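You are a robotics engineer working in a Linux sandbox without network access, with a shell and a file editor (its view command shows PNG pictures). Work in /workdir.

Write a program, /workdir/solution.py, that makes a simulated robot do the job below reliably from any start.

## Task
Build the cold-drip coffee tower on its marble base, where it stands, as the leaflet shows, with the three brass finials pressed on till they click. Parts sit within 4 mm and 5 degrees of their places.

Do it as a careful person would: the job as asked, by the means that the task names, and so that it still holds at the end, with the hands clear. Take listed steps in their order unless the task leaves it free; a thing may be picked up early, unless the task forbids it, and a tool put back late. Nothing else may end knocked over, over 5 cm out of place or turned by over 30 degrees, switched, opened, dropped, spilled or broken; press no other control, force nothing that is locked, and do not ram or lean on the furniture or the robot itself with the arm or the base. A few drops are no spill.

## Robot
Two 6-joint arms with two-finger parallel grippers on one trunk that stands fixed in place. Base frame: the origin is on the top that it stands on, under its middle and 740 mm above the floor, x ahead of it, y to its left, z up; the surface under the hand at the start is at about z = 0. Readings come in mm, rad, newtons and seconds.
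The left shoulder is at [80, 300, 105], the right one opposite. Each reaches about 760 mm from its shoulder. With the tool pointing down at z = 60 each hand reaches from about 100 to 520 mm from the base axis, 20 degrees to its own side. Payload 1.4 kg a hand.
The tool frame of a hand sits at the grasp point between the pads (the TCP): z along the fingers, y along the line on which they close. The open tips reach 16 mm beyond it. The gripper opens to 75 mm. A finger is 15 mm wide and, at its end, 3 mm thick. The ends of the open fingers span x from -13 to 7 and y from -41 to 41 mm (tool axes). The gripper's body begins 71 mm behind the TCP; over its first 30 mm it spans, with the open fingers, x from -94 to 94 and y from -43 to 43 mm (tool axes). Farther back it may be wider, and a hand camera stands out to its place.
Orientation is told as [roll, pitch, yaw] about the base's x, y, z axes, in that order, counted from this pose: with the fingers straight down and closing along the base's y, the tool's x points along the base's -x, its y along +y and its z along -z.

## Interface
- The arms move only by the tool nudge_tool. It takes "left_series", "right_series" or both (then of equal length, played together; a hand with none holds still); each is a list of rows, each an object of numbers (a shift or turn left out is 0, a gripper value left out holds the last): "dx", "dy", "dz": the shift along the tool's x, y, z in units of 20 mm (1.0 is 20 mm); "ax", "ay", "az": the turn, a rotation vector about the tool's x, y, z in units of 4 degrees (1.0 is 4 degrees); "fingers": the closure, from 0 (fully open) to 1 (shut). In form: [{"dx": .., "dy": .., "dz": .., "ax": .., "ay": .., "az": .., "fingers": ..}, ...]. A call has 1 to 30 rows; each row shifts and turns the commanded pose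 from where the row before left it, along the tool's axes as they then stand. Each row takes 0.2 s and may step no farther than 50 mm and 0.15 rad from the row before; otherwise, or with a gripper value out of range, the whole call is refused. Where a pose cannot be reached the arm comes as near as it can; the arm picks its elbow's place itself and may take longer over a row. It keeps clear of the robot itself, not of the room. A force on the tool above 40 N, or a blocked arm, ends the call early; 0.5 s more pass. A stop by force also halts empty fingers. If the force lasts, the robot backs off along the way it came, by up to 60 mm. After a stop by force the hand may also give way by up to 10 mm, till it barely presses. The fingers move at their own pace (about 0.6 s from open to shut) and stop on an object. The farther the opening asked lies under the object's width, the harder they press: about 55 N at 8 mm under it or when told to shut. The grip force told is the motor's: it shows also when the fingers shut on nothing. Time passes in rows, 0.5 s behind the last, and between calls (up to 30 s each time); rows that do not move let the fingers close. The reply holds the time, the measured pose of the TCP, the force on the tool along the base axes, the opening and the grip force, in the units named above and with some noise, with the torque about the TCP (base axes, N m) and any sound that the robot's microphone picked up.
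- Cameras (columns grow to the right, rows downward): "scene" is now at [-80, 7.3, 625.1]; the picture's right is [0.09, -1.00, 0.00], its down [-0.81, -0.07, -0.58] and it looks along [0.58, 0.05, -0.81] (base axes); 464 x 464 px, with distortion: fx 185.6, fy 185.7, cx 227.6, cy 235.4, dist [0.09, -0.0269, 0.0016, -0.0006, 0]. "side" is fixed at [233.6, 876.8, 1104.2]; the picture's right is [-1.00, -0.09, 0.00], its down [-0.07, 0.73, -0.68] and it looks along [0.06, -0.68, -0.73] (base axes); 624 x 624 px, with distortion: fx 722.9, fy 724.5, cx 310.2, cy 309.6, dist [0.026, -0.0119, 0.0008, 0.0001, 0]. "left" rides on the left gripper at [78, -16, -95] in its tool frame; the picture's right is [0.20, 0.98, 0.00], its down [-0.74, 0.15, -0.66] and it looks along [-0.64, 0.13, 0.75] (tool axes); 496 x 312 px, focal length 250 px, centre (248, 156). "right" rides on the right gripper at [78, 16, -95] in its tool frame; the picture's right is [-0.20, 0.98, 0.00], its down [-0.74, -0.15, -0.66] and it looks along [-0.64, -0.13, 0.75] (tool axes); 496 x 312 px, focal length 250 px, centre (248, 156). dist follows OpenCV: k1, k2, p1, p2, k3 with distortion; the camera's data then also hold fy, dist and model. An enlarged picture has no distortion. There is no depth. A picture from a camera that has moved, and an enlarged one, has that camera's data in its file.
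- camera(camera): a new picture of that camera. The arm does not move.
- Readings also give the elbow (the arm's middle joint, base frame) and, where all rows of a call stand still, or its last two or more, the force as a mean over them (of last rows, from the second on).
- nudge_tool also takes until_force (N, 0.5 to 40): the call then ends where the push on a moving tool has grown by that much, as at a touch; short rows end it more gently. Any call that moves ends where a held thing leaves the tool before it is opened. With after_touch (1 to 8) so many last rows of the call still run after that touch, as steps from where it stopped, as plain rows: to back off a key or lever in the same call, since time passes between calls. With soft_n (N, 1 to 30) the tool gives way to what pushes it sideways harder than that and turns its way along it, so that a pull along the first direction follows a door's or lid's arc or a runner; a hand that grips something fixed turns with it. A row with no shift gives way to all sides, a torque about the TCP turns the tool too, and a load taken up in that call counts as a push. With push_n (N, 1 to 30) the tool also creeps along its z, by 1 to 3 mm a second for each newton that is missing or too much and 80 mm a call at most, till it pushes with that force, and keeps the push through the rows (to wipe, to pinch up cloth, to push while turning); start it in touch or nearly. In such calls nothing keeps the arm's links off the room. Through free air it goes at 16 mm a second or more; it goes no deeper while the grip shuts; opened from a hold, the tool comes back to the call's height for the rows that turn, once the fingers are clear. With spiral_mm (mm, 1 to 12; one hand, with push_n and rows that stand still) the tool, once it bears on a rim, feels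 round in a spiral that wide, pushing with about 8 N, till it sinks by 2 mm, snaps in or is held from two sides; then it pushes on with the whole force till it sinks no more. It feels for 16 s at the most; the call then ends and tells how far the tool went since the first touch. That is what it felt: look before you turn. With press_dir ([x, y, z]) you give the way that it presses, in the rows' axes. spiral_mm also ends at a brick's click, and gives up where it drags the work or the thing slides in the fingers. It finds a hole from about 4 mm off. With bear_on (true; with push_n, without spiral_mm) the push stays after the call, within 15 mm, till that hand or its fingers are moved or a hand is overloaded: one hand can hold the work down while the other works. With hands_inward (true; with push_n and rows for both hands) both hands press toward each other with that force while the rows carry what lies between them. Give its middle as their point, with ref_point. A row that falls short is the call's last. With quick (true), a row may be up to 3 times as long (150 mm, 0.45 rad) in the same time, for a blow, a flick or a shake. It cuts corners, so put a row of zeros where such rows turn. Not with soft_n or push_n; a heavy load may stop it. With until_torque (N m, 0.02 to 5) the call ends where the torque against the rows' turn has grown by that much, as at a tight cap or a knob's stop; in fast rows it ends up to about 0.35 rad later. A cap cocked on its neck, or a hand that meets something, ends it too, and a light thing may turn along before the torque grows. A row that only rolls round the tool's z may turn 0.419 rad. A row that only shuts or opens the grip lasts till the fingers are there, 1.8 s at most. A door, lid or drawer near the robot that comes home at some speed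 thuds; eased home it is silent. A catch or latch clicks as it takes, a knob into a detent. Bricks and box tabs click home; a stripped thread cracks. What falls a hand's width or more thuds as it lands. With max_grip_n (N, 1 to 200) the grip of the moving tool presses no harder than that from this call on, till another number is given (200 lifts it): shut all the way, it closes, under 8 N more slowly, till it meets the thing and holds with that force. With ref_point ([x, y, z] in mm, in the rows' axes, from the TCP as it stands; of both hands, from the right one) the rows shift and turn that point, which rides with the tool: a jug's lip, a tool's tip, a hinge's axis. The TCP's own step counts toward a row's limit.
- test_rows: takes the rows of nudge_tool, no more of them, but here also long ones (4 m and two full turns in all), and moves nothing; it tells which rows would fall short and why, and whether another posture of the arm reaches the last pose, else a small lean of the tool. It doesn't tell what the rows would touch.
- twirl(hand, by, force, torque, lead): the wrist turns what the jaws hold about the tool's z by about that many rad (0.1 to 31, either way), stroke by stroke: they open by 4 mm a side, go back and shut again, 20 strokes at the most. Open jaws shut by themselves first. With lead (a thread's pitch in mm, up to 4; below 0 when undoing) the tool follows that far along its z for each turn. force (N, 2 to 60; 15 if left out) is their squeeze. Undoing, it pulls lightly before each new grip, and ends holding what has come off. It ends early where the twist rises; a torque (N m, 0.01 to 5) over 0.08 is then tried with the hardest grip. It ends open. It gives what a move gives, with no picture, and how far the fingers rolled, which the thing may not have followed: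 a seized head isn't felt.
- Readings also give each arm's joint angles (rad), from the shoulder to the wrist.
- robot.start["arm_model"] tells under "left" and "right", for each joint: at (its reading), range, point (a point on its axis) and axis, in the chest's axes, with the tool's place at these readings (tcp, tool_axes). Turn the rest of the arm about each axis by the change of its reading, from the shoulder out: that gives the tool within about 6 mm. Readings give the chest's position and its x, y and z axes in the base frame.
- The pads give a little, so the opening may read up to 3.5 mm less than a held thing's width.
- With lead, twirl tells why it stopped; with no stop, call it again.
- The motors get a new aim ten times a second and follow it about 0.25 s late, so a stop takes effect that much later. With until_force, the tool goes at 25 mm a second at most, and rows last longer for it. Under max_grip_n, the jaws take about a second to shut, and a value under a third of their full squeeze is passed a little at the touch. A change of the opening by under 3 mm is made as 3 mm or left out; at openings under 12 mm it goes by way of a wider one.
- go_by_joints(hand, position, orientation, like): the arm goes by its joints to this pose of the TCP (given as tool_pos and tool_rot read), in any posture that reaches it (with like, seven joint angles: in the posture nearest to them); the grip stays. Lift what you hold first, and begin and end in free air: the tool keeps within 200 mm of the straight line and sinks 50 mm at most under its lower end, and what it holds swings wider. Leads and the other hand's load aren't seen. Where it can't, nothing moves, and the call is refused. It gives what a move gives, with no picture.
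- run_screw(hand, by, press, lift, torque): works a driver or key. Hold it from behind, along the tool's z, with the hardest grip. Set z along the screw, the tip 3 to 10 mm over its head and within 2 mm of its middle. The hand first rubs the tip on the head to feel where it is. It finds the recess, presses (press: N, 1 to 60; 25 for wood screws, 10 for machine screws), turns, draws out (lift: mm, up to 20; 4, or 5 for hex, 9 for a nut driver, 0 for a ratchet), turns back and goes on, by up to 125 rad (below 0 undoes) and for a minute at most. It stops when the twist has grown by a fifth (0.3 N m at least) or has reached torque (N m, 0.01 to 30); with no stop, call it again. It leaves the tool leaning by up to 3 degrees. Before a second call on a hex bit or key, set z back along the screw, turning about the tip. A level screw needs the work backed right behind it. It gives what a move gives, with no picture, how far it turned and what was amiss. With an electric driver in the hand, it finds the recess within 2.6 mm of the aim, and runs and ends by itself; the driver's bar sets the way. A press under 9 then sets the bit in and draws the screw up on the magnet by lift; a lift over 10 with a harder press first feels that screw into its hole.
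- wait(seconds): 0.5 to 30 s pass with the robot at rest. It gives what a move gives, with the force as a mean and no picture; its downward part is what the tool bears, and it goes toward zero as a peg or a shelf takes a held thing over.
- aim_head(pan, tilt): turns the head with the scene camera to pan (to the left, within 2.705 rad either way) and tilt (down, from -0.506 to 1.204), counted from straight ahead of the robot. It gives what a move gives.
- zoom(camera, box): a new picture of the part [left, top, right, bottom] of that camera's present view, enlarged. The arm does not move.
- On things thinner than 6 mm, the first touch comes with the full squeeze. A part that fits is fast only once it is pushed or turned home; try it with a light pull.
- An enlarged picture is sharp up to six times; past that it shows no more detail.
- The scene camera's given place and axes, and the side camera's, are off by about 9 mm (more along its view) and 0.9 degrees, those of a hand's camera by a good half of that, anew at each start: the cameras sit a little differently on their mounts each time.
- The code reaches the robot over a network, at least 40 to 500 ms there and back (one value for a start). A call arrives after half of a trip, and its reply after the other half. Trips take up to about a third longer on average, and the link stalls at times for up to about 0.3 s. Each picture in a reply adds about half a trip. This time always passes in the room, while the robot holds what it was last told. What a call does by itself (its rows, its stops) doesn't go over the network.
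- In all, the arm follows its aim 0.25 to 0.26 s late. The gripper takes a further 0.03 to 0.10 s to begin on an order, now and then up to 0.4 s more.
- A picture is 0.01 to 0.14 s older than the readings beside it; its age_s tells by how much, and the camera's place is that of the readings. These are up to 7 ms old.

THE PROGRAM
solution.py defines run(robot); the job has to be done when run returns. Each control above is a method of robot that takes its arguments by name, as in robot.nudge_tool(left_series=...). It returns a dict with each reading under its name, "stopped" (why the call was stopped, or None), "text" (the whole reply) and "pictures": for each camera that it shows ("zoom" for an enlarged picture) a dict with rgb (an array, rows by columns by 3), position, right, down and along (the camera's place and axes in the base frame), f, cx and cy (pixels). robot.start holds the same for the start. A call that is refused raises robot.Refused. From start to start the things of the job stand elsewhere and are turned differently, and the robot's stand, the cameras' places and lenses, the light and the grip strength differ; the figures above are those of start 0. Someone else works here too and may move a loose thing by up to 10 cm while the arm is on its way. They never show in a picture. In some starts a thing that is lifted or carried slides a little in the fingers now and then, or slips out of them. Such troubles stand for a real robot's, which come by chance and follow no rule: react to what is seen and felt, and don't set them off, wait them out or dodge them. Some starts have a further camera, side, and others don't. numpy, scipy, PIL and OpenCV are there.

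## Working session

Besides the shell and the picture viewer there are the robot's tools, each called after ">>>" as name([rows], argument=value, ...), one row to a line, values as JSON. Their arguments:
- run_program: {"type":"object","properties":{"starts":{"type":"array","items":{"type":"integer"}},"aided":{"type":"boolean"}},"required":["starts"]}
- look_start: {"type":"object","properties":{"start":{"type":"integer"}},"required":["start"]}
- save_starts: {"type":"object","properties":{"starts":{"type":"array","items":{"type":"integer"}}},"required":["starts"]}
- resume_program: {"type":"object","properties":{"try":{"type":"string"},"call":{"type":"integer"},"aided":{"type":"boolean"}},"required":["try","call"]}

Start 0 reads:
time: 0.0
left_tool_pos: [396.1, 296.8, 116.9]
left_tool_rot: [-0.002, 0.018, 0.002]
left_ft_force: [-0.2, 0.0, -0.9]
left_ft_torque: [0.01, -0.02, -0.01]
left_finger_gap: 74.9
left_gripper_force: 0.0
left_joint angles: [0.007, 0.44, 0.0, 1.323, 1.396, 1.569, 0.009]
left_elbow: [192.1, 299.0, 344.1]
right_tool_pos: [395.9, -296.3, 122.3]
right_tool_rot: [0.007, 0.028, 0.0]
right_ft_force: [-0.1, -0.1, 0.0]
right_ft_torque: [0.01, 0.0, 0.02]
right_finger_gap: 74.9
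right_gripper_force: 0.0
right_joint angles: [0.007, 0.452, 0.0, 1.285, 1.433, 1.564, 0.007]
right_elbow: [195.1, -299.0, 343.0]
chest position: [0.1, 0.2, 105.0]
chest axes: [[1.0, 0.0, 0.0], [0.0, 1.0, 0.0], [0.0, 0.0, 1.0]]
head pan, tilt: [0.091, 0.948]
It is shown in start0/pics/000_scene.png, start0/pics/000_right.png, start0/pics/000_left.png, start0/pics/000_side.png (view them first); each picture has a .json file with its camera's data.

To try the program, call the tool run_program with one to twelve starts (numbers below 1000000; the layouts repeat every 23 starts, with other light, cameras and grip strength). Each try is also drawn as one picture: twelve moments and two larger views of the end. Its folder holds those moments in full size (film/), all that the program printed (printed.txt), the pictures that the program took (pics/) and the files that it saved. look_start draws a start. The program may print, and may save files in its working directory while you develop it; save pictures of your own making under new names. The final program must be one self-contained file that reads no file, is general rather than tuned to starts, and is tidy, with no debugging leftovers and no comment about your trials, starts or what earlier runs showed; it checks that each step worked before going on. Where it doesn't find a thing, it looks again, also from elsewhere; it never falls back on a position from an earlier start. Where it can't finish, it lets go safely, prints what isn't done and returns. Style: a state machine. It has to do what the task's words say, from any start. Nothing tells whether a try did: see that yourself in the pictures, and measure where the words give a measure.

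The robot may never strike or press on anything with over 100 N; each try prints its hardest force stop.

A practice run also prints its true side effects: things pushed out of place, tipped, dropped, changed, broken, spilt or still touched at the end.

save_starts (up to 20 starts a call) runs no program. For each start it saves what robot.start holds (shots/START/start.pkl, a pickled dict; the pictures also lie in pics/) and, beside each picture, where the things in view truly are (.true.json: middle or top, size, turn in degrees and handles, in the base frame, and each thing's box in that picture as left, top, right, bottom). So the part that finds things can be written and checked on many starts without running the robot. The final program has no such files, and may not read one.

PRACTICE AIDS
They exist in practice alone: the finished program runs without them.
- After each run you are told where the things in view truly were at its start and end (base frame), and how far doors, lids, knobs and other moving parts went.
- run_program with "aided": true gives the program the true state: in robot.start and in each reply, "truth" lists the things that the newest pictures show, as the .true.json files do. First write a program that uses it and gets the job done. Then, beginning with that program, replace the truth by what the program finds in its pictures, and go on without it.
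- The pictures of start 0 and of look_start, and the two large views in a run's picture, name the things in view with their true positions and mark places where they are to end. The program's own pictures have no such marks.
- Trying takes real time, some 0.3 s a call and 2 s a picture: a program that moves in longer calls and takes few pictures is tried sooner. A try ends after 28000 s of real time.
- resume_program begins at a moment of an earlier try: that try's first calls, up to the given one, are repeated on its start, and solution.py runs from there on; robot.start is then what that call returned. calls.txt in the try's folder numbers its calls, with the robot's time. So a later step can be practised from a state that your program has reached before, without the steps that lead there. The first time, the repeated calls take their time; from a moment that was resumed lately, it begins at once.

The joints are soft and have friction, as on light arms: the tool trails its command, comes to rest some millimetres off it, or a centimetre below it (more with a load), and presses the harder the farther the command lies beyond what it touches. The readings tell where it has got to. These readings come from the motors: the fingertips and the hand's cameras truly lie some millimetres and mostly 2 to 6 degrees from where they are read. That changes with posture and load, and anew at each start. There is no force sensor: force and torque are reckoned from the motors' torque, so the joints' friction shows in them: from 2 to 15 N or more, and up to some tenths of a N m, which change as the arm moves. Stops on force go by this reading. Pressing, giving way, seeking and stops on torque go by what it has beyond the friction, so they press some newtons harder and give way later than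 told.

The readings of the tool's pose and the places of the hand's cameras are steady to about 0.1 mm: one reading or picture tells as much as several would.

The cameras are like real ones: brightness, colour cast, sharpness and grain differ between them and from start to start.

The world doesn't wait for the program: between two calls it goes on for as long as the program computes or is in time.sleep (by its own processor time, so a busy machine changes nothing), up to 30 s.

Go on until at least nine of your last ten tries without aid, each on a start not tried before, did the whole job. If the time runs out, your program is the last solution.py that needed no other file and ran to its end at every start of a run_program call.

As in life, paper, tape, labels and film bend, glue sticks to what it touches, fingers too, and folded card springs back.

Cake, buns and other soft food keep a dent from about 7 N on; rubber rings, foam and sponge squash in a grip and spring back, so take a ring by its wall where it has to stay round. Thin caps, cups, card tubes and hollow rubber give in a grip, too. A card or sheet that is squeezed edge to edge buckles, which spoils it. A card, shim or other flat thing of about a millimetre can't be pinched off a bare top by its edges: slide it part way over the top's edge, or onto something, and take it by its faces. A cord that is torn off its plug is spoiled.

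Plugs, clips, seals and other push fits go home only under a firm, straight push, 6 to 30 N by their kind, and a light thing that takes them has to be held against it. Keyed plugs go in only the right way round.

```bash
cd /workdir; ls -laR . | head -50; cat start0/pics/*.json; nproc; free -g; python3 -c "import cv2, scipy, numpy; print(cv2.__version__, scipy.__version__, numpy.__version__)"
```

```text
.:
total 16
drwxr-xr-x  4 agent agent 4096 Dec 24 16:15 .
drwxr-xr-x 22 root  root  4096 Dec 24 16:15 ..
drwxr-xr-x  2 agent agent 4096 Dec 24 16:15 pics
drwxr-xr-x  3 agent agent 4096 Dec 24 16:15 start0

./pics:
total 8
drwxr-xr-x 2 agent agent 4096 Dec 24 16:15 .
drwxr-xr-x 4 agent agent 4096 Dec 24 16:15 ..

./start0:
total 12
drwxr-xr-x 3 agent agent 4096 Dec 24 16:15 .
drwxr-xr-x 4 agent agent 4096 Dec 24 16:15 ..
drwxr-xr-x 2 agent agent 4096 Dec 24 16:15 pics

./start0/pics:
total 1336
drwxr-xr-x 2 agent agent   4096 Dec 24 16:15 .
drwxr-xr-x 3 agent agent   4096 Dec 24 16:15 ..
-rw-r--r-- 1 agent agent    194 Jan  1  1970 000_left.json
-rw-r--r-- 1 agent agent 189417 Jan  1  1970 000_left.png
-rw-r--r-- 1 agent agent    195 Jan  1  1970 000_right.json
-rw-r--r-- 1 agent agent 208191 Jan  1  1970 000_right.png
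-rw-r--r-- 1 agent agent    270 Jan  1  1970 000_scene.json
-rw-r--r-- 1 agent agent 335212 Jan  1  1970 000_scene.png
-rw-r--r-- 1 agent agent    273 Jan  1  1970 000_side.json
-rw-r--r-- 1 agent agent 603531 Jan  1  1970 000_side.png
{"position": [320.4, 282.0, 213.2], "right": [-0.2038, 0.979, 0.0029], "down": [0.7508, 0.1544, 0.6422], "along": [0.6283, 0.1331, -0.7665], "f": 250.3, "cx": 248.0, "cy": 156.0, "age_s": 0.023}{"position": [320.6, -280.1, 220.0], "right": [0.2041, 0.979, 0.0016], "down": [0.7581, -0.159, 0.6325], "along": [0.6195, -0.1279, -0.7745], "f": 250.3, "cx": 248.0, "cy": 156.0, "age_s": 0.024}{"position": [-80.0, 7.3, 625.1], "right": [0.0912, -0.9958, 0.0], "down": [-0.8089, -0.0741, -0.5833], "along": [0.5809, 0.0532, -0.8123], "f": 185.6, "cx": 227.6, "cy": 235.4, "fy": 185.7, "dist": [0.09, -0.0269, 0.0016, -0.0006, 0], "model": "radial", "age_s": 0.024}{"position": [233.6, 876.8, 1104.2], "right": [-0.9958, -0.0919, 0.0], "down": [-0.0673, 0.7296, -0.6806], "along": [0.0625, -0.6777, -0.7327], "f": 722.9, "cx": 310.2, "cy": 309.6, "fy": 724.5, "dist": [0.026, -0.0119, 0.0008, 0.0001, 0], "model": "radial", "age_s": 0.07}2
               total        used        free      shared  buff/cache   available
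Mem:               3           0           3           0           0           3
Swap:              0           0           0
4.12.0 1.16.1 2.3.5
```

View /workdir/start0/pics/000_scene.png

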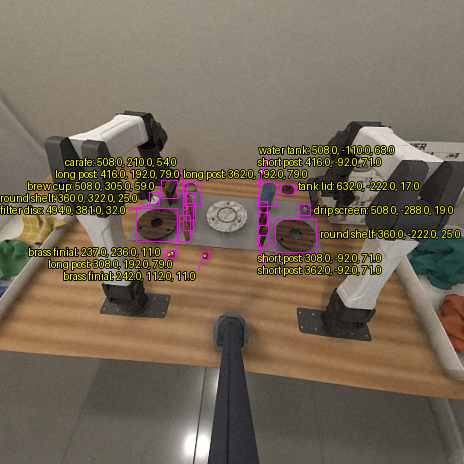

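View /workdir/start0/pics/000_side.png

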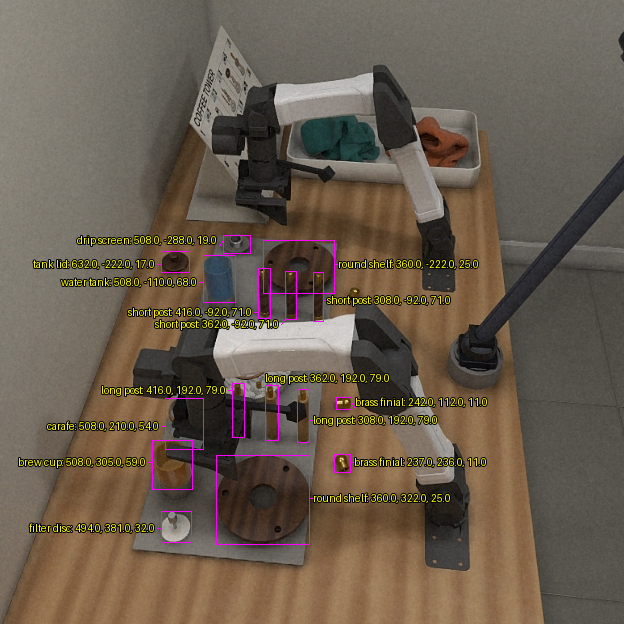

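View /workdir/start0/pics/000_left.png

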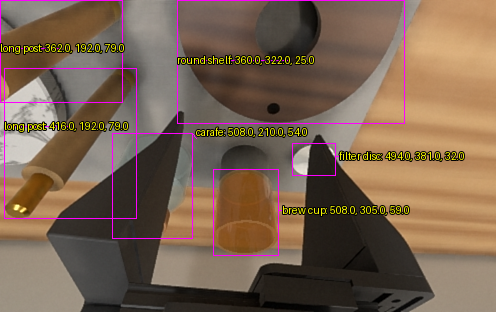

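View /workdir/start0/pics/000_right.png

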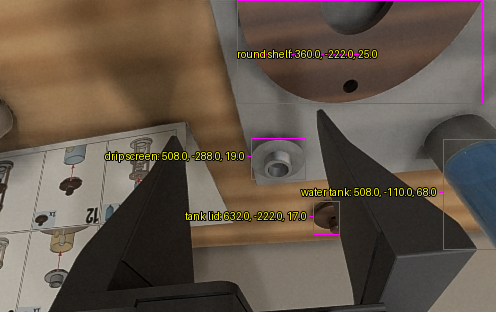

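>>> save_starts(starts=[0,1,2,3,4,5,6,7,8,9,10,11])

```text
shots/0: start.pkl, pics/000_scene.true.json, pics/000_right.true.json, pics/000_left.true.json, pics/000_side.true.json
shots/1: start.pkl, pics/000_scene.true.json, pics/000_right.true.json, pics/000_left.true.json, pics/000_side.true.json
shots/2: start.pkl, pics/000_scene.true.json, pics/000_right.true.json, pics/000_left.true.json, pics/000_side.true.json
shots/3: start.pkl, pics/000_scene.true.json, pics/000_right.true.json, pics/000_left.true.json, pics/000_side.true.json
shots/4: start.pkl, pics/000_scene.true.json, pics/000_right.true.json, pics/000_left.true.json, pics/000_side.true.json
shots/5: start.pkl, pics/000_scene.true.json, pics/000_right.true.json, pics/000_left.true.json, pics/000_side.true.json
shots/6: start.pkl, pics/000_scene.true.json, pics/000_right.true.json, pics/000_left.true.json, pics/000_side.true.json
shots/7: start.pkl, pics/000_scene.true.json, pics/000_right.true.json, pics/000_left.true.json, pics/000_side.true.json
shots/8: start.pkl, pics/000_scene.true.json, pics/000_right.true.json, pics/000_left.true.json, pics/000_side.true.json
start 9: the simulator could not run this start; take another
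shots/10: start.pkl, pics/000_scene.true.json, pics/000_right.true.json, pics/000_left.true.json, pics/000_side.true.json
shots/11: start.pkl, pics/000_scene.true.json, pics/000_right.true.json, pics/000_left.true.json, pics/000_side.true.json
```

>>> look_start(start=1)

```text
time: 0.0
left_tool_pos: [393.7, 296.6, 118.8]
left_tool_rot: [-0.005, 0.025, 0.0]
left_ft_force: [0.6, -0.9, -0.1]
left_ft_torque: [-0.01, 0.01, -0.02]
left_finger_gap: 75.0
left_gripper_force: 0.0
left_joint angles: [0.007, 0.436, 0.0, 1.319, 1.408, 1.566, 0.007]
left_elbow: [192.0, 298.9, 344.0]
right_tool_pos: [396.8, -296.7, 122.0]
right_tool_rot: [0.004, 0.025, 0.0]
right_ft_force: [0.3, 0.6, 0.9]
right_ft_torque: [0.01, 0.05, -0.01]
right_finger_gap: 75.0
right_gripper_force: 0.0
right_joint angles: [0.007, 0.45, 0.0, 1.286, 1.429, 1.567, 0.007]
right_elbow: [195.0, -299.1, 342.9]
chest position: [0.1, 0.1, 104.8]
chest axes: [[1.0, 0.0, 0.0], [0.0, 1.0, 0.0], [0.0, 0.0, 1.0]]
pictures: runs/002_start1/pics/000_scene.png, runs/002_start1/pics/000_right.png, runs/002_start1/pics/000_left.png, runs/002_start1/pics/000_side.png
```

```bash
cd /workdir; ls shots/0 shots/0/pics; cat shots/0/pics/000_scene.true.json; echo; cat shots/0/pics/000_side.true.json; python3 -c "
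import pickle
d=pickle.load(open('shots/0/start.pkl','rb'))
for k,v in d.items():
    if k=='pictures':
        for c,p in v.items(): print(c,{a:(b if a!='rgb' else b.shape) for a,b in p.items()})
    else: print(k,repr(v))
"
```

```text
shots/0:
pics
start.pkl

shots/0/pics:
000_left.json
000_left.png
000_left.true.json
000_right.json
000_right.png
000_right.true.json
000_scene.json
000_scene.png
000_scene.true.json
000_side.json
000_side.png
000_side.true.json
{"time_s": 0.0, "things": [{"name": "long post", "centre": [308.0, 192.0, 79.0], "size": [19.0, 19.0, 141.0], "yaw": -90.0, "tilt": 0, "foot_top_z": [8.0, 149.0], "box": [179, 215, 190, 241]}, {"name": "short post", "centre": [308.0, -92.0, 71.0], "size": [19.0, 19.0, 126.0], "yaw": -90.0, "tilt": 0, "foot_top_z": [8.0, 134.0], "box": [258, 225, 268, 247]}, {"name": "long post", "centre": [362.0, 192.0, 79.0], "size": [19.0, 19.0, 141.0], "yaw": -90.0, "tilt": 0, "foot_top_z": [8.0, 149.0], "box": [183, 203, 193, 230]}, {"name": "short post", "centre": [362.0, -92.0, 71.0], "size": [19.0, 19.0, 126.0], "yaw": -90.0, "tilt": 0, "foot_top_z": [8.0, 134.0], "box": [258, 212, 268, 235]}, {"name": "long post", "centre": [416.0, 192.0, 79.0], "size": [19.0, 19.0, 141.0], "yaw": -90.0, "tilt": 0, "foot_top_z": [8.0, 149.0], "box": [186, 192, 195, 220]}, {"name": "short post", "centre": [416.0, -92.0, 71.0], "size": [19.0, 19.0, 126.0], "yaw": -90.0, "tilt": 0, "foot_top_z": [8.0, 134.0], "box": [258, 201, 267, 225]}, {"name": "round shelf", "centre": [360.0, 322.0, 25.0], "size": [152.0, 150.0, 10.0], "yaw": -90.0, "tilt": 0, "foot_top_z": [20.0, 30.0], "box": [136, 208, 177, 241]}, {"name": "round shelf", "centre": [360.0, -222.0, 25.0], "size": [152.0, 150.0, 10.0], "yaw": -90.0, "tilt": 0, "foot_top_z": [20.0, 30.0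], "box": [275, 219, 316, 252]}, {"name": "carafe", "centre": [508.0, 210.0, 54.0], "size": [72.0, 72.0, 92.0], "yaw": -90.0, "tilt": 0, "foot_top_z": [8.0, 100.0], "box": [183, 182, 201, 206]}, {"name": "brew cup", "centre": [508.0, 305.0, 59.0], "size": [57.0, 56.0, 90.0], "yaw": -90.0, "tilt": 0, "foot_top_z": [14.0, 104.0], "box": [161, 180, 177, 198]}, {"name": "water tank", "centre": [508.0, -110.0, 68.0], "size": [57.0, 56.0, 109.0], "yaw": -90.0, "tilt": 0, "foot_top_z": [13.0, 122.0], "box": [259, 182, 277, 206]}, {"name": "filter disc", "centre": [494.0, 381.0, 32.0], "size": [47.0, 47.0, 48.0], "yaw": -47.0, "tilt": 0, "foot_top_z": [8.0, 56.0], "box": [149, 192, 159, 205]}, {"name": "drip screen", "centre": [508.0, -288.0, 19.0], "size": [59.0, 59.0, 22.0], "yaw": -90.0, "tilt": 0, "foot_top_z": [8.0, 30.0], "box": [299, 204, 310, 215]}, {"name": "tank lid", "centre": [632.0, -222.0, 17.0], "size": [59.0, 59.0, 33.0], "yaw": 76.0, "tilt": 0, "foot_top_z": [0.0, 33.0], "box": [281, 184, 294, 194]}, {"name": "brass finial", "centre": [237.0, 236.0, 11.0], "size": [22.0, 22.0, 26.0], "yaw": 116.0, "tilt": 84, "foot_top_z": [-1.0, 23.0], "box": [167, 250, 175, 258]}, {"name": "brass finial", "centre": [242.0, 112.0, 11.0], "size": [22.0, 22.0, 26.0], "yaw": 6.0, "tilt": 84, "foot_top_z": [-1.0, 23.0], "box": [202, 251, 209, 259]}]}
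{"time_s": 0.0, "things": [{"name": "long post", "centre": [308.0, 192.0, 79.0], "size": [19.0, 19.0, 141.0], "yaw": -90.0, "tilt": 0, "foot_top_z": [8.0, 149.0], "box": [297, 389, 309, 442]}, {"name": "short post", "centre": [308.0, -92.0, 71.0], "size": [19.0, 19.0, 126.0], "yaw": -90.0, "tilt": 0, "foot_top_z": [8.0, 134.0], "box": [313, 272, 323, 321]}, {"name": "long post", "centre": [362.0, 192.0, 79.0], "size": [19.0, 19.0, 141.0], "yaw": -90.0, "tilt": 0, "foot_top_z": [8.0, 149.0], "box": [265, 385, 278, 440]}, {"name": "short post", "centre": [362.0, -92.0, 71.0], "size": [19.0, 19.0, 126.0], "yaw": -90.0, "tilt": 0, "foot_top_z": [8.0, 134.0], "box": [285, 271, 296, 319]}, {"name": "long post", "centre": [416.0, 192.0, 79.0], "size": [19.0, 19.0, 141.0], "yaw": -90.0, "tilt": 0, "foot_top_z": [8.0, 149.0], "box": [232, 383, 244, 437]}, {"name": "short post", "centre": [416.0, -92.0, 71.0], "size": [19.0, 19.0, 126.0], "yaw": -90.0, "tilt": 0, "foot_top_z": [8.0, 134.0], "box": [258, 268, 270, 318]}, {"name": "round shelf", "centre": [360.0, 322.0, 25.0], "size": [152.0, 150.0, 10.0], "yaw": -90.0, "tilt": 0, "foot_top_z": [20.0, 30.0], "box": [216, 455, 309, 544]}, {"name": "round shelf", "centre": [360.0, -222.0, 25.0], "size": [152.0, 150.0, 10.0], "yaw": -90.0, "tilt": 0, "foot_top_z": [20.0, 30.0], "box": [263, 240, 334, 293]}, {"name": "carafe", "centre": [508.0, 210.0, 54.0], "size": [72.0, 72.0, 92.0], "yaw": -90.0, "tilt": 0, "foot_top_z": [8.0, 100.0], "box": [165, 398, 203, 449]}, {"name": "brew cup", "centre": [508.0, 305.0, 59.0], "size": [57.0, 56.0, 90.0], "yaw": -90.0, "tilt": 0, "foot_top_z": [14.0, 104.0], "box": [152, 440, 192, 489]}, {"name": "water tank", "centre": [508.0, -110.0, 68.0], "size": [57.0, 56.0, 109.0], "yaw": -90.0, "tilt": 0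, "foot_top_z": [13.0, 122.0], "box": [203, 255, 235, 302]}, {"name": "filter disc", "centre": [494.0, 381.0, 32.0], "size": [47.0, 47.0, 48.0], "yaw": -47.0, "tilt": 0, "foot_top_z": [8.0, 56.0], "box": [161, 511, 191, 542]}, {"name": "drip screen", "centre": [508.0, -288.0, 19.0], "size": [59.0, 59.0, 22.0], "yaw": -90.0, "tilt": 0, "foot_top_z": [8.0, 30.0], "box": [223, 235, 250, 253]}, {"name": "tank lid", "centre": [632.0, -222.0, 17.0], "size": [59.0, 59.0, 33.0], "yaw": 76.0, "tilt": 0, "foot_top_z": [0.0, 33.0], "box": [161, 251, 189, 272]}, {"name": "brass finial", "centre": [237.0, 236.0, 11.0], "size": [22.0, 22.0, 26.0], "yaw": 116.0, "tilt": 84, "foot_top_z": [-1.0, 23.0], "box": [334, 454, 350, 472]}, {"name": "brass finial", "centre": [242.0, 112.0, 11.0], "size": [22.0, 22.0, 26.0], "yaw": 6.0, "tilt": 84, "foot_top_z": [-1.0, 23.0], "box": [336, 397, 351, 409]}]}stopped None
text 'time: 0.0\nleft_tool_pos: [396.1, 296.8, 116.9]\nleft_tool_rot: [-0.002, 0.018, 0.002]\nleft_ft_force: [-0.2, 0.0, -0.9]\nleft_ft_torque: [0.01, -0.02, -0.01]\nleft_finger_gap: 74.9\nleft_gripper_force: 0.0\nleft_joint angles: [0.007, 0.44, 0.0, 1.323, 1.396, 1.569, 0.009]\nleft_elbow: [192.1, 299.0, 344.1]\nright_tool_pos: [395.9, -296.3, 122.3]\nright_tool_rot: [0.007, 0.028, 0.0]\nright_ft_force: [-0.1, -0.1, 0.0]\nright_ft_torque: [0.01, 0.0, 0.02]\nright_finger_gap: 74.9\nright_gripper_force: 0.0\nright_joint angles: [0.007, 0.452, 0.0, 1.285, 1.433, 1.564, 0.007]\nright_elbow: [195.1, -299.0, 343.0]\nchest position: [0.1, 0.2, 105.0]\nchest axes: [[1.0, 0.0, 0.0], [0.0, 1.0, 0.0], [0.0, 0.0, 1.0]]\nhead pan, tilt: [0.091, 0.948]'
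time 0.0
left_tool_pos [396.1, 296.8, 116.9]
left_tool_rot [-0.002, 0.018, 0.002]
left_ft_force [-0.2, 0.0, -0.9]
left_ft_torque [0.01, -0.02, -0.01]
left_finger_gap 74.9
left_gripper_force 0.0
left_joint angles [0.007, 0.44, 0.0, 1.323, 1.396, 1.569, 0.009]
left_elbow [192.1, 299.0, 344.1]
right_tool_pos [395.9, -296.3, 122.3]
right_tool_rot [0.007, 0.028, 0.0]
right_ft_force [-0.1, -0.1, 0.0]
right_ft_torque [0.01, 0.0, 0.02]
right_finger_gap 74.9
right_gripper_force 0.0
right_joint angles [0.007, 0.452, 0.0, 1.285, 1.433, 1.564, 0.007]
right_elbow [195.1, -299.0, 343.0]
chest position [0.1, 0.2, 105.0]
chest axes [[1.0, 0.0, 0.0], [0.0, 1.0, 0.0], [0.0, 0.0, 1.0]]
head pan, tilt [0.091, 0.948]
scene {'position': array([-80. ,   7.3, 625.1]), 'right': array([ 0.0912, -0.9958,  0.    ]), 'down': array([-0.8089, -0.0741, -0.5833]), 'along': array([ 0.5809,  0.0532, -0.8123]), 'f': 185.6, 'cx': 227.6, 'cy': 235.4, 'fy': 185.7, 'dist': array([ 0.09  , -0.0269,  0.0016, -0.0006,  0.    ]), 'model': 'radial', 'age_s': 0.024, 'rgb': (464, 464, 3)}
right {'position': array([ 320.6, -280.1,  220. ]), 'right': array([0.2041, 0.979 , 0.0016]), 'down': array([ 0.7581, -0.159 ,  0.6325]), 'along': array([ 0.6195, -0.1279, -0.7745]), 'f': 250.3, 'cx': 248.0, 'cy': 156.0, 'age_s': 0.024, 'rgb': (312, 496, 3)}
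left {'position': array([320.4, 282. , 213.2]), 'right': array([-0.2038,  0.979 ,  0.0029]), 'down': array([0.7508, 0.1544, 0.6422]), 'along': array([ 0.6283,  0.1331, -0.7665]), 'f': 250.3, 'cx': 248.0, 'cy': 156.0, 'age_s': 0.023, 'rgb': (312, 496, 3)}
side {'position': array([ 233.6,  876.8, 1104.2]), 'right': array([-0.9958, -0.0919,  0.    ]), 'down': array([-0.0673,  0.7296, -0.6806]), 'along': array([ 0.0625, -0.6777, -0.7327]), 'f': 722.9, 'cx': 310.2, 'cy': 309.6, 'fy': 724.5, 'dist': array([ 0.026 , -0.0119,  0.0008,  0.0001,  0.    ]), 'model': 'radial', 'age_s': 0.07, 'rgb': (624, 624, 3)}
arm_model {'left': {'at': [0.00698, 0.43912, 0.0, 1.32244, 1.39696, 1.56853, 0.00838], 'range': [[-2.58309, 3.01942], [-1.53589, 2.05949], [0.0, 0.0], [0.03491, 3.05433], [-1.53589, 1.53589], [0.03491, 3.10669], [-2.05949, 2.05949]], 'point': [[60.0, 300.0, -40.9], [80.0, 299.8, 0.0], [80.0, 299.8, 0.0], [192.2, 299.1, 239.0], [444.2, 297.3, 251.4], [482.4, 297.1, 176.8], [442.3, 297.3, 142.1]], 'axis': [[0.0, 0.0, -1.0], [0.0069, 1.0, 0.0], [0.0, 0.0, 0.0], [0.0069, 1.0, 0.0], [0.0069, 1.0, 0.0], [0.9998, -0.0069, -0.0169], [0.0169, 0.0022, 0.9999]], 'slides': [False, False, False, False, False, False, False], 'tcp': [396.1, 296.9, 11.9], 'tool_axes': [[-0.9999, -0.0014, 0.0169], [-0.0014, 1.0, -0.0022], [-0.0169, -0.0022, -0.9999]]}, 'right': {'at': [0.00681, 0.45187, 0.0, 1.28439, 1.43361, 1.56364, 0.00733], 'range': [[-2.58309, 3.01942], [-1.53589, 2.05949], [0.0, 0.0], [0.03491, 3.05433], [-1.53589, 1.53589], [0.03491, 3.10669], [-2.05949, 2.05949]], 'point': [[60.0, -300.0, -40.9], [80.0, -299.8, 0.0], [80.0, -299.8, 0.0], [195.3, -299.1, 237.5], [446.8, -297.4, 256.4], [484.2, -297.1, 181.3], [443.7, -297.2, 147.1]], 'axis': [[0.0, 0.0, 1.0], [-0.0068, 1.0, 0.0], [0.0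, 0.0, 0.0], [-0.0068, 1.0, 0.0], [-0.0068, 1.0, 0.0], [-0.9996, -0.0067, 0.0283], [-0.0284, 0.0069, -0.9996]], 'slides': [False, False, False, False, False, False, False], 'tcp': [396.0, -296.2, 17.4], 'tool_axes': [[-0.9996, 0.0006, 0.0284], [0.0008, 1.0, 0.0069], [-0.0284, 0.0069, -0.9996]]}}
```

View /workdir/runs/002_start1/pics/000_side.png

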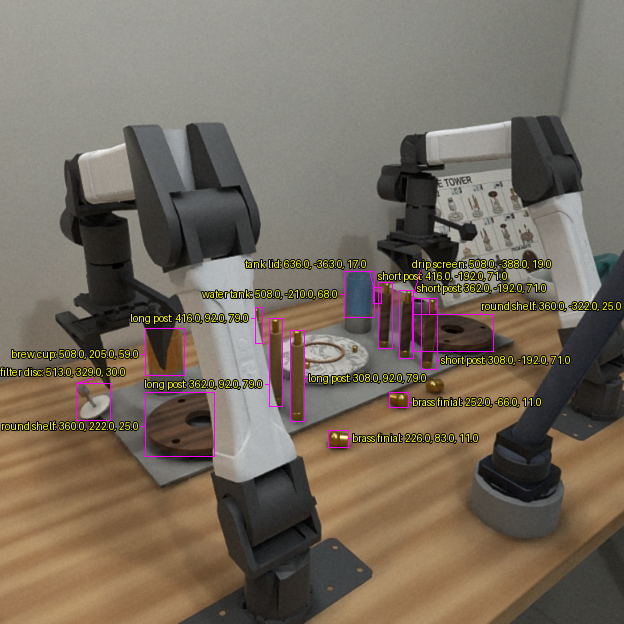

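View /workdir/runs/002_start1/pics/000_scene.png

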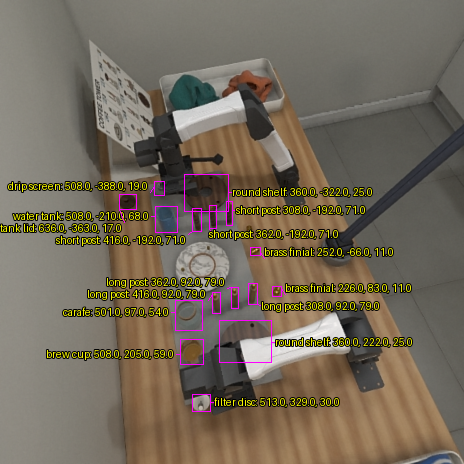

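>>> save_starts(starts=[12,13,14,15,16,17,18,19,20,21,22,23,24,32])

```text
shots/12: start.pkl, pics/000_scene.true.json, pics/000_right.true.json, pics/000_left.true.json, pics/000_side.true.json
shots/13: start.pkl, pics/000_scene.true.json, pics/000_right.true.json, pics/000_left.true.json, pics/000_side.true.json
shots/14: start.pkl, pics/000_scene.true.json, pics/000_right.true.json, pics/000_left.true.json, pics/000_side.true.json
shots/15: start.pkl, pics/000_scene.true.json, pics/000_right.true.json, pics/000_left.true.json, pics/000_side.true.json
shots/16: start.pkl, pics/000_scene.true.json, pics/000_right.true.json, pics/000_left.true.json, pics/000_side.true.json
shots/17: start.pkl, pics/000_scene.true.json, pics/000_right.true.json, pics/000_left.true.json, pics/000_side.true.json
shots/18: start.pkl, pics/000_scene.true.json, pics/000_right.true.json, pics/000_left.true.json, pics/000_side.true.json
shots/19: start.pkl, pics/000_scene.true.json, pics/000_right.true.json, pics/000_left.true.json, pics/000_side.true.json
shots/20: start.pkl, pics/000_scene.true.json, pics/000_right.true.json, pics/000_left.true.json, pics/000_side.true.json
shots/21: start.pkl, pics/000_scene.true.json, pics/000_right.true.json, pics/000_left.true.json, pics/000_side.true.json
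shots/22: start.pkl, pics/000_scene.true.json, pics/000_right.true.json, pics/000_left.true.json, pics/000_side.true.json
shots/23: start.pkl, pics/000_scene.true.json, pics/000_right.true.json, pics/000_left.true.json, pics/000_side.true.json
shots/24: start.pkl, pics/000_scene.true.json, pics/000_right.true.json, pics/000_left.true.json, pics/000_side.true.json
shots/32: start.pkl, pics/000_scene.true.json, pics/000_right.true.json, pics/000_left.true.json, pics/000_side.true.json
```

```bash
cd /workdir; cat > survey.py <<'E'
import pickle,json,glob,os,numpy as np
for s in sorted(int(x) for x in os.listdir('shots')):
    if not os.path.exists(f'shots/{s}/start.pkl'): continue
    d=pickle.load(open(f'shots/{s}/start.pkl','rb'))
    print('=====',s,d.get('head pan, tilt'), d['left_tool_pos'],d['right_tool_pos'], d['chest position'])
    for c,p in d['pictures'].items():
        if c in('scene','side'): print('  ',c,p['position'],p['along'],p['f'],p['rgb'].shape)
        else: print('  ',c,p['f'],p['rgb'].shape)
    th={}
    for f in glob.glob(f'shots/{s}/pics/*.true.json'):
        for t in json.load(open(f))['things']:
            th[(t['name'],tuple(t['centre']))]=t
    for k in sorted(th):
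        t=th[k]; print('     ',k[0],t['centre'],t['size'],t['yaw'],t['tilt'],t['foot_top_z'])
E
python3 survey.py | head -150
```

```text
===== 0 [0.091, 0.948] [396.1, 296.8, 116.9] [395.9, -296.3, 122.3] [0.1, 0.2, 105.0]
   scene [-80.    7.3 625.1] [ 0.5809  0.0532 -0.8123] 185.6 (464, 464, 3)
   right 250.3 (312, 496, 3)
   left 250.3 (312, 496, 3)
   side [ 233.6  876.8 1104.2] [ 0.0625 -0.6777 -0.7327] 722.9 (624, 624, 3)
      brass finial [237.0, 236.0, 11.0] [22.0, 22.0, 26.0] 116.0 84 [-1.0, 23.0]
      brass finial [242.0, 112.0, 11.0] [22.0, 22.0, 26.0] 6.0 84 [-1.0, 23.0]
      brew cup [508.0, 305.0, 59.0] [57.0, 56.0, 90.0] -90.0 0 [14.0, 104.0]
      carafe [508.0, 210.0, 54.0] [72.0, 72.0, 92.0] -90.0 0 [8.0, 100.0]
      drip screen [508.0, -288.0, 19.0] [59.0, 59.0, 22.0] -90.0 0 [8.0, 30.0]
      filter disc [494.0, 381.0, 32.0] [47.0, 47.0, 48.0] -47.0 0 [8.0, 56.0]
      long post [308.0, 192.0, 79.0] [19.0, 19.0, 141.0] -90.0 0 [8.0, 149.0]
      long post [362.0, 192.0, 79.0] [19.0, 19.0, 141.0] -90.0 0 [8.0, 149.0]
      long post [416.0, 192.0, 79.0] [19.0, 19.0, 141.0] -90.0 0 [8.0, 149.0]
      round shelf [360.0, -222.0, 25.0] [152.0, 150.0, 10.0] -90.0 0 [20.0, 30.0]
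      round shelf [360.0, 322.0, 25.0] [152.0, 150.0, 10.0] -90.0 0 [20.0, 30.0]
      short post [308.0, -92.0, 71.0] [19.0, 19.0, 126.0] -90.0 0 [8.0, 134.0]
      short post [362.0, -92.0, 71.0] [19.0, 19.0, 126.0] -90.0 0 [8.0, 134.0]
      short post [416.0, -92.0, 71.0] [19.0, 19.0, 126.0] -90.0 0 [8.0, 134.0]
      tank lid [632.0, -222.0, 17.0] [59.0, 59.0, 33.0] 76.0 0 [0.0, 33.0]
      water tank [508.0, -110.0, 68.0] [57.0, 56.0, 109.0] -90.0 0 [13.0, 122.0]
===== 1 None [393.7, 296.6, 118.8] [396.8, -296.7, 122.0] [0.1, 0.1, 104.8]
   scene [ 433.6  389.5 1044.8] [-0.1152 -0.4533 -0.8839] 350.8 (464, 464, 3)
   right 250.3 (312, 496, 3)
   left 250.3 (312, 496, 3)
   side [-299.7  541.   472.4] [ 0.7377 -0.5714 -0.3597] 590.4 (624, 624, 3)
      brass finial [226.0, 83.0, 11.0] [22.0, 22.0, 26.0] -128.0 84 [-1.0, 23.0]
      brass finial [252.0, -66.0, 11.0] [22.0, 22.0, 26.0] 20.0 84 [-1.0, 23.0]
      brew cup [508.0, 205.0, 59.0] [57.0, 56.0, 90.0] -90.0 0 [14.0, 104.0]
      carafe [501.0, 97.0, 54.0] [72.0, 72.0, 92.0] -80.0 0 [8.0, 100.0]
      drip screen [508.0, -388.0, 19.0] [59.0, 59.0, 22.0] -90.0 0 [8.0, 30.0]
      filter disc [513.0, 329.0, 30.0] [47.0, 47.0, 48.0] 81.0 23 [-2.0, 63.0]
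      long post [308.0, 92.0, 79.0] [19.0, 19.0, 141.0] -90.0 0 [8.0, 149.0]
      long post [362.0, 92.0, 79.0] [19.0, 19.0, 141.0] -90.0 0 [8.0, 149.0]
      long post [416.0, 92.0, 79.0] [19.0, 19.0, 141.0] -90.0 0 [8.0, 149.0]
      round shelf [360.0, -322.0, 25.0] [152.0, 150.0, 10.0] -90.0 0 [20.0, 30.0]
      round shelf [360.0, 222.0, 25.0] [152.0, 150.0, 10.0] -90.0 0 [20.0, 30.0]
      short post [308.0, -192.0, 71.0] [19.0, 19.0, 126.0] -90.0 0 [8.0, 134.0]
      short post [362.0, -192.0, 71.0] [19.0, 19.0, 126.0] -90.0 0 [8.0, 134.0]
      short post [416.0, -192.0, 71.0] [19.0, 19.0, 126.0] -90.0 0 [8.0, 134.0]
      tank lid [636.0, -363.0, 17.0] [59.0, 59.0, 33.0] 141.0 0 [0.0, 33.0]
      water tank [508.0, -210.0, 68.0] [57.0, 56.0, 109.0] -90.0 0 [13.0, 122.0]
===== 2 None [397.1, 296.8, 122.2] [396.4, -296.4, 121.9] [-0.0, 0.1, 105.1]
   scene [ 431.2  465.8 1012.9] [-0.1466 -0.4776 -0.8663] 359.0 (464, 464, 3)
   right 250.3 (312, 496, 3)
   left 250.3 (312, 496, 3)
   side [-265.1 -992.7  534.9] [ 0.6405  0.6696 -0.3761] 471.3 (624, 624, 3)
      brass finial [206.0, 136.0, 11.0] [22.0, 22.0, 26.0] -160.0 84 [-1.0, 23.0]
      brass finial [231.0, 50.0, 11.0] [22.0, 22.0, 26.0] -172.0 84 [-1.0, 23.0]
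      brew cup [508.0, 255.0, 59.0] [57.0, 56.0, 90.0] -90.0 0 [14.0, 104.0]
      carafe [508.0, 160.0, 54.0] [72.0, 72.0, 92.0] -90.0 0 [8.0, 100.0]
      drip screen [508.0, -338.0, 19.0] [59.0, 59.0, 22.0] -90.0 0 [8.0, 30.0]
      filter disc [501.0, 368.0, 32.0] [47.0, 47.0, 48.0] -177.0 0 [8.0, 56.0]
      long post [308.0, 142.0, 79.0] [19.0, 19.0, 141.0] -90.0 0 [8.0, 149.0]
      long post [362.0, 142.0, 79.0] [19.0, 19.0, 141.0] -90.0 0 [8.0, 149.0]
      long post [416.0, 142.0, 79.0] [19.0, 19.0, 141.0] -90.0 0 [8.0, 149.0]
      round shelf [360.0, -272.0, 25.0] [152.0, 150.0, 10.0] -90.0 0 [20.0, 30.0]
      round shelf [360.0, 272.0, 25.0] [152.0, 150.0, 10.0] -90.0 0 [20.0, 30.0]
      short post [308.0, -142.0, 71.0] [19.0, 19.0, 126.0] -90.0 0 [8.0, 134.0]
      short post [362.0, -142.0, 71.0] [19.0, 19.0, 126.0] -90.0 0 [8.0, 134.0]
      short post [416.0, -142.0, 71.0] [19.0, 19.0, 126.0] -90.0 0 [8.0, 134.0]
      tank lid [546.0, -244.0, 25.0] [59.0, 59.0, 33.0] 28.0 0 [8.0, 41.0]
      water tank [508.0, -160.0, 68.0] [57.0, 56.0, 109.0] -90.0 0 [13.0, 122.0]
===== 3 None [397.1, 296.9, 116.8] [396.6, -296.4, 122.0] [0.1, -0.0, 105.1]
   scene [ 390.7 1301.7 1158.6] [-0.052  -0.7961 -0.6029] 619.9 (464, 464, 3)
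   right 250.3 (312, 496, 3)
   left 250.3 (312, 496, 3)
   side [ -49.2 -207.6 1148.2] [ 0.3236 -0.02   -0.946 ] 488.0 (624, 624, 3)
      brass finial [236.0, 131.0, 11.0] [22.0, 22.0, 26.0] -71.0 84 [-1.0, 23.0]
      brass finial [242.0, 67.0, 11.0] [22.0, 22.0, 26.0] 179.0 84 [-1.0, 23.0]
      brew cup [504.0, 334.0, 53.0] [57.0, 56.0, 90.0] 17.0 0 [8.0, 98.0]
      carafe [486.0, 168.0, 54.0] [72.0, 72.0, 92.0] -180.0 0 [8.0, 100.0]
      drip screen [486.0, -333.0, 19.0] [59.0, 59.0, 22.0] -85.0 0 [8.0, 30.0]
      filter disc [572.0, 52.0, 29.0] [47.0, 47.0, 48.0] -91.0 15 [-1.0, 58.0]
      long post [308.0, 142.0, 79.0] [19.0, 19.0, 141.0] -90.0 0 [8.0, 149.0]
      long post [362.0, 142.0, 79.0] [19.0, 19.0, 141.0] -90.0 0 [8.0, 149.0]
      long post [416.0, 142.0, 79.0] [19.0, 19.0, 141.0] -90.0 0 [8.0, 149.0]
      round shelf [360.0, -272.0, 25.0] [152.0, 150.0, 10.0] -90.0 0 [20.0, 30.0]
      round shelf [360.0, 272.0, 25.0] [152.0, 150.0, 10.0] -90.0 0 [20.0, 30.0]
      short post [308.0, -142.0, 71.0] [19.0, 19.0, 126.0] -90.0 0 [8.0, 134.0]
      short post [362.0, -142.0, 71.0] [19.0, 19.0, 126.0] -90.0 0 [8.0, 134.0]
      short post [416.0, -142.0, 71.0] [19.0, 19.0, 126.0] -90.0 0 [8.0, 134.0]
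      tank lid [532.0, -243.0, 25.0] [59.0, 59.0, 33.0] 109.0 0 [8.0, 41.0]
      water tank [508.0, -160.0, 68.0] [57.0, 56.0, 109.0] -90.0 0 [13.0, 122.0]
===== 4 None [394.1, 296.7, 129.6] [396.6, -296.3, 124.9] [0.1, -0.1, 104.9]
   scene [-126.1 1046.  1543.4] [ 0.272  -0.568  -0.7768] 619.9 (464, 464, 3)
   right 250.3 (312, 496, 3)
   left 250.3 (312, 496, 3)
   side [ -38.5 -703.8  979.8] [ 0.3376  0.5071 -0.793 ] 515.5 (624, 624, 3)
      brass finial [183.0, 115.0, 11.0] [22.0, 22.0, 26.0] -55.0 84 [-1.0, 23.0]
      brass finial [206.0, 270.0, 11.0] [22.0, 22.0, 26.0] 10.0 84 [-1.0, 23.0]
      brew cup [458.0, 355.0, 59.0] [57.0, 56.0, 90.0] -90.0 0 [14.0, 104.0]
      carafe [458.0, 260.0, 54.0] [72.0, 72.0, 92.0] -90.0 0 [8.0, 100.0]
      drip screen [458.0, -238.0, 19.0] [59.0, 59.0, 22.0] -90.0 0 [8.0, 30.0]
      filter disc [480.0, 457.0, 32.0] [47.0, 47.0, 48.0] -29.0 0 [8.0, 56.0]
      long post [258.0, 242.0, 79.0] [19.0, 19.0, 141.0] -90.0 0 [8.0, 149.0]
      long post [324.0, 234.0, 79.0] [19.0, 19.0, 141.0] -89.0 13 [7.0, 151.0]
      long post [366.0, 242.0, 79.0] [19.0, 19.0, 141.0] -90.0 0 [8.0, 149.0]
      round shelf [310.0, -172.0, 25.0] [152.0, 150.0, 10.0] -90.0 0 [20.0, 30.0]
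      round shelf [310.0, 372.0, 25.0] [152.0, 150.0, 10.0] -90.0 0 [20.0, 30.0]
      short post [258.0, -42.0, 71.0] [19.0, 19.0, 126.0] -90.0 0 [8.0, 134.0]
      short post [312.0, -42.0, 71.0] [19.0, 19.0, 126.0] -90.0 0 [8.0, 134.0]
      short post [366.0, -42.0, 71.0] [19.0, 19.0, 126.0] -90.0 0 [8.0, 134.0]
      tank lid [480.0, -143.0, 25.0] [59.0, 59.0, 33.0] 24.0 0 [8.0, 41.0]
      water tank [458.0, -60.0, 68.0] [57.0, 56.0, 109.0] -90.0 0 [13.0, 122.0]
===== 5 None [397.1, 296.5, 116.2] [396.2, -297.1, 121.9] [0.0, 0.3, 105.2]
   scene [ 369.8  527.2 1001.4] [-0.0782 -0.5223 -0.8492] 356.4 (464, 464, 3)
   right 250.3 (312, 496, 3)
   left 250.3 (312, 496, 3)
   side [-968.2  881.1  910.6] [ 0.7518 -0.4989 -0.4311] 833.8 (624, 624, 3)
      brass finial [241.0, 85.0, 11.0] [22.0, 22.0, 26.0] 52.0 84 [-1.0, 23.0]
      brass finial [265.0, 3.0, 11.0] [22.0, 22.0, 26.0] 169.0 84 [-6.0, 27.0]
      brew cup [508.0, 255.0, 59.0] [57.0, 56.0, 90.0] -90.0 0 [14.0, 104.0]
      carafe [508.0, 160.0, 54.0] [72.0, 72.0, 92.0] -90.0 0 [8.0, 100.0]
      drip screen [508.0, -338.0, 19.0] [59.0, 59.0, 22.0] -90.0 0 [8.0, 30.0]
      filter disc [568.0, 378.0, 29.0] [47.0, 47.0, 48.0] -139.0 16 [-2.0, 60.0]
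      long post [308.0, 142.0, 79.0] [19.0, 19.0, 141.0] -90.0 0 [8.0, 149.0]
      long post [362.0, 142.0, 79.0] [19.0, 19.0, 141.0] -90.0 0 [8.0, 149.0]
      long post [416.0, 142.0, 79.0] [19.0, 19.0, 141.0] -90.0 0 [8.0, 149.0]
      round shelf [360.0, -272.0, 25.0] [152.0, 150.0, 10.0] -90.0 0 [20.0, 30.0]
      round shelf [360.0, 272.0, 25.0] [152.0, 150.0, 10.0] -90.0 0 [20.0, 30.0]
      short post [308.0, -142.0, 71.0] [19.0, 19.0, 126.0] -90.0 0 [8.0, 134.0]
      short post [362.0, -142.0, 71.0] [19.0, 19.0, 126.0] -90.0 0 [8.0, 134.0]
      short post [416.0, -142.0, 71.0] [19.0, 19.0, 126.0] -90.0 0 [8.0, 134.0]
      tank lid [535.0, -248.0, 25.0] [59.0, 59.0, 33.0] -159.0 0 [8.0, 41.0]
      water tank [508.0, -160.0, 68.0] [57.0, 56.0, 109.0] -90.0 0 [13.0, 122.0]
===== 6 None [396.8, 296.4, 117.1] [396.5, -297.0, 122.3] [0.0, -0.1, 105.2]
   scene [ 496.9 1196.8 1328. ] [-0.1127 -0.715  -0.6899] 619.9 (464, 464, 3)
   right 250.3 (312, 496, 3)
   left 250.3 (312, 496, 3)
   side [ -31.6 -290.8 1172.5] [ 0.3866  0.0496 -0.9209] 462.9 (624, 624, 3)
      brass finial [250.0, 24.0, 11.0] [22.0, 22.0, 26.0] 39.0 84 [-1.0, 23.0]
      brass finial [301.0, 56.0, 21.0] [22.0, 22.0, 26.0] 90.0 0 [8.0, 35.0]
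      brew cup [508.0, 255.0, 59.0] [57.0, 56.0, 90.0] -90.0 0 [14.0, 104.0]
      carafe [508.0, 160.0, 54.0] [72.0, 72.0, 92.0] -90.0 0 [8.0, 100.0]
      drip screen [508.0, -338.0, 19.0] [59.0, 59.0, 22.0] -90.0 0 [8.0, 30.0]
      filter disc [504.0, 365.0, 32.0] [47.0, 47.0, 48.0] 6.0 0 [8.0, 56.0]
      long post [308.0, 142.0, 79.0] [19.0, 19.0, 141.0] -90.0 0 [8.0, 149.0]
      long post [362.0, 142.0, 79.0] [19.0, 19.0, 141.0] -90.0 0 [8.0, 149.0]
      long post [416.0, 142.0, 79.0] [19.0, 19.0, 141.0] -90.0 0 [8.0, 149.0]
      round shelf [357.0, -273.0, 25.0] [152.0, 150.0, 10.0] -91.0 0 [20.0, 30.0]
      round shelf [360.0, 272.0, 25.0] [152.0, 150.0, 10.0] -90.0 0 [20.0, 30.0]
      short post [308.0, -142.0, 71.0] [19.0, 19.0, 126.0] -90.0 0 [8.0, 134.0]
      short post [362.0, -142.0, 71.0] [19.0, 19.0, 126.0] -90.0 0 [8.0, 134.0]
      short post [416.0, -142.0, 71.0] [19.0, 19.0, 126.0] -90.0 0 [8.0, 134.0]
      tank lid [574.0, -236.0, 21.0] [59.0, 59.0, 33.0] 169.0 13 [-3.0, 45.0]
      water tank [479.0, -265.0, 36.0] [57.0, 56.0, 109.0] -16.0 90 [2.0, 70.0]
===== 7 None [397.9, 296.1, 117.2] [397.4, -297.0, 121.9] [-0.1, -0.0, 105.1]
   scene [ 416.9 1316.4 1167.6] [-0.0683 -0.7916 -0.6072] 619.9 (464, 464, 3)
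   right 250.3 (312, 496, 3)Traceback (most recent call last):
  File "/workdir/survey.py", line 14, in <module>
    t=th[k]; print('     ',k[0],t['centre'],t['size'],t['yaw'],t['tilt'],t['foot_top_z'])
             ~~~~~^^^^^^^^^^^^^^^^^^^^^^^^^^^^^^^^^^^^^^^^^^^^^^^^^^^^^^^^^^^^^^^^^^^^^^^
BrokenPipeError: [Errno 32] Broken pipe
```

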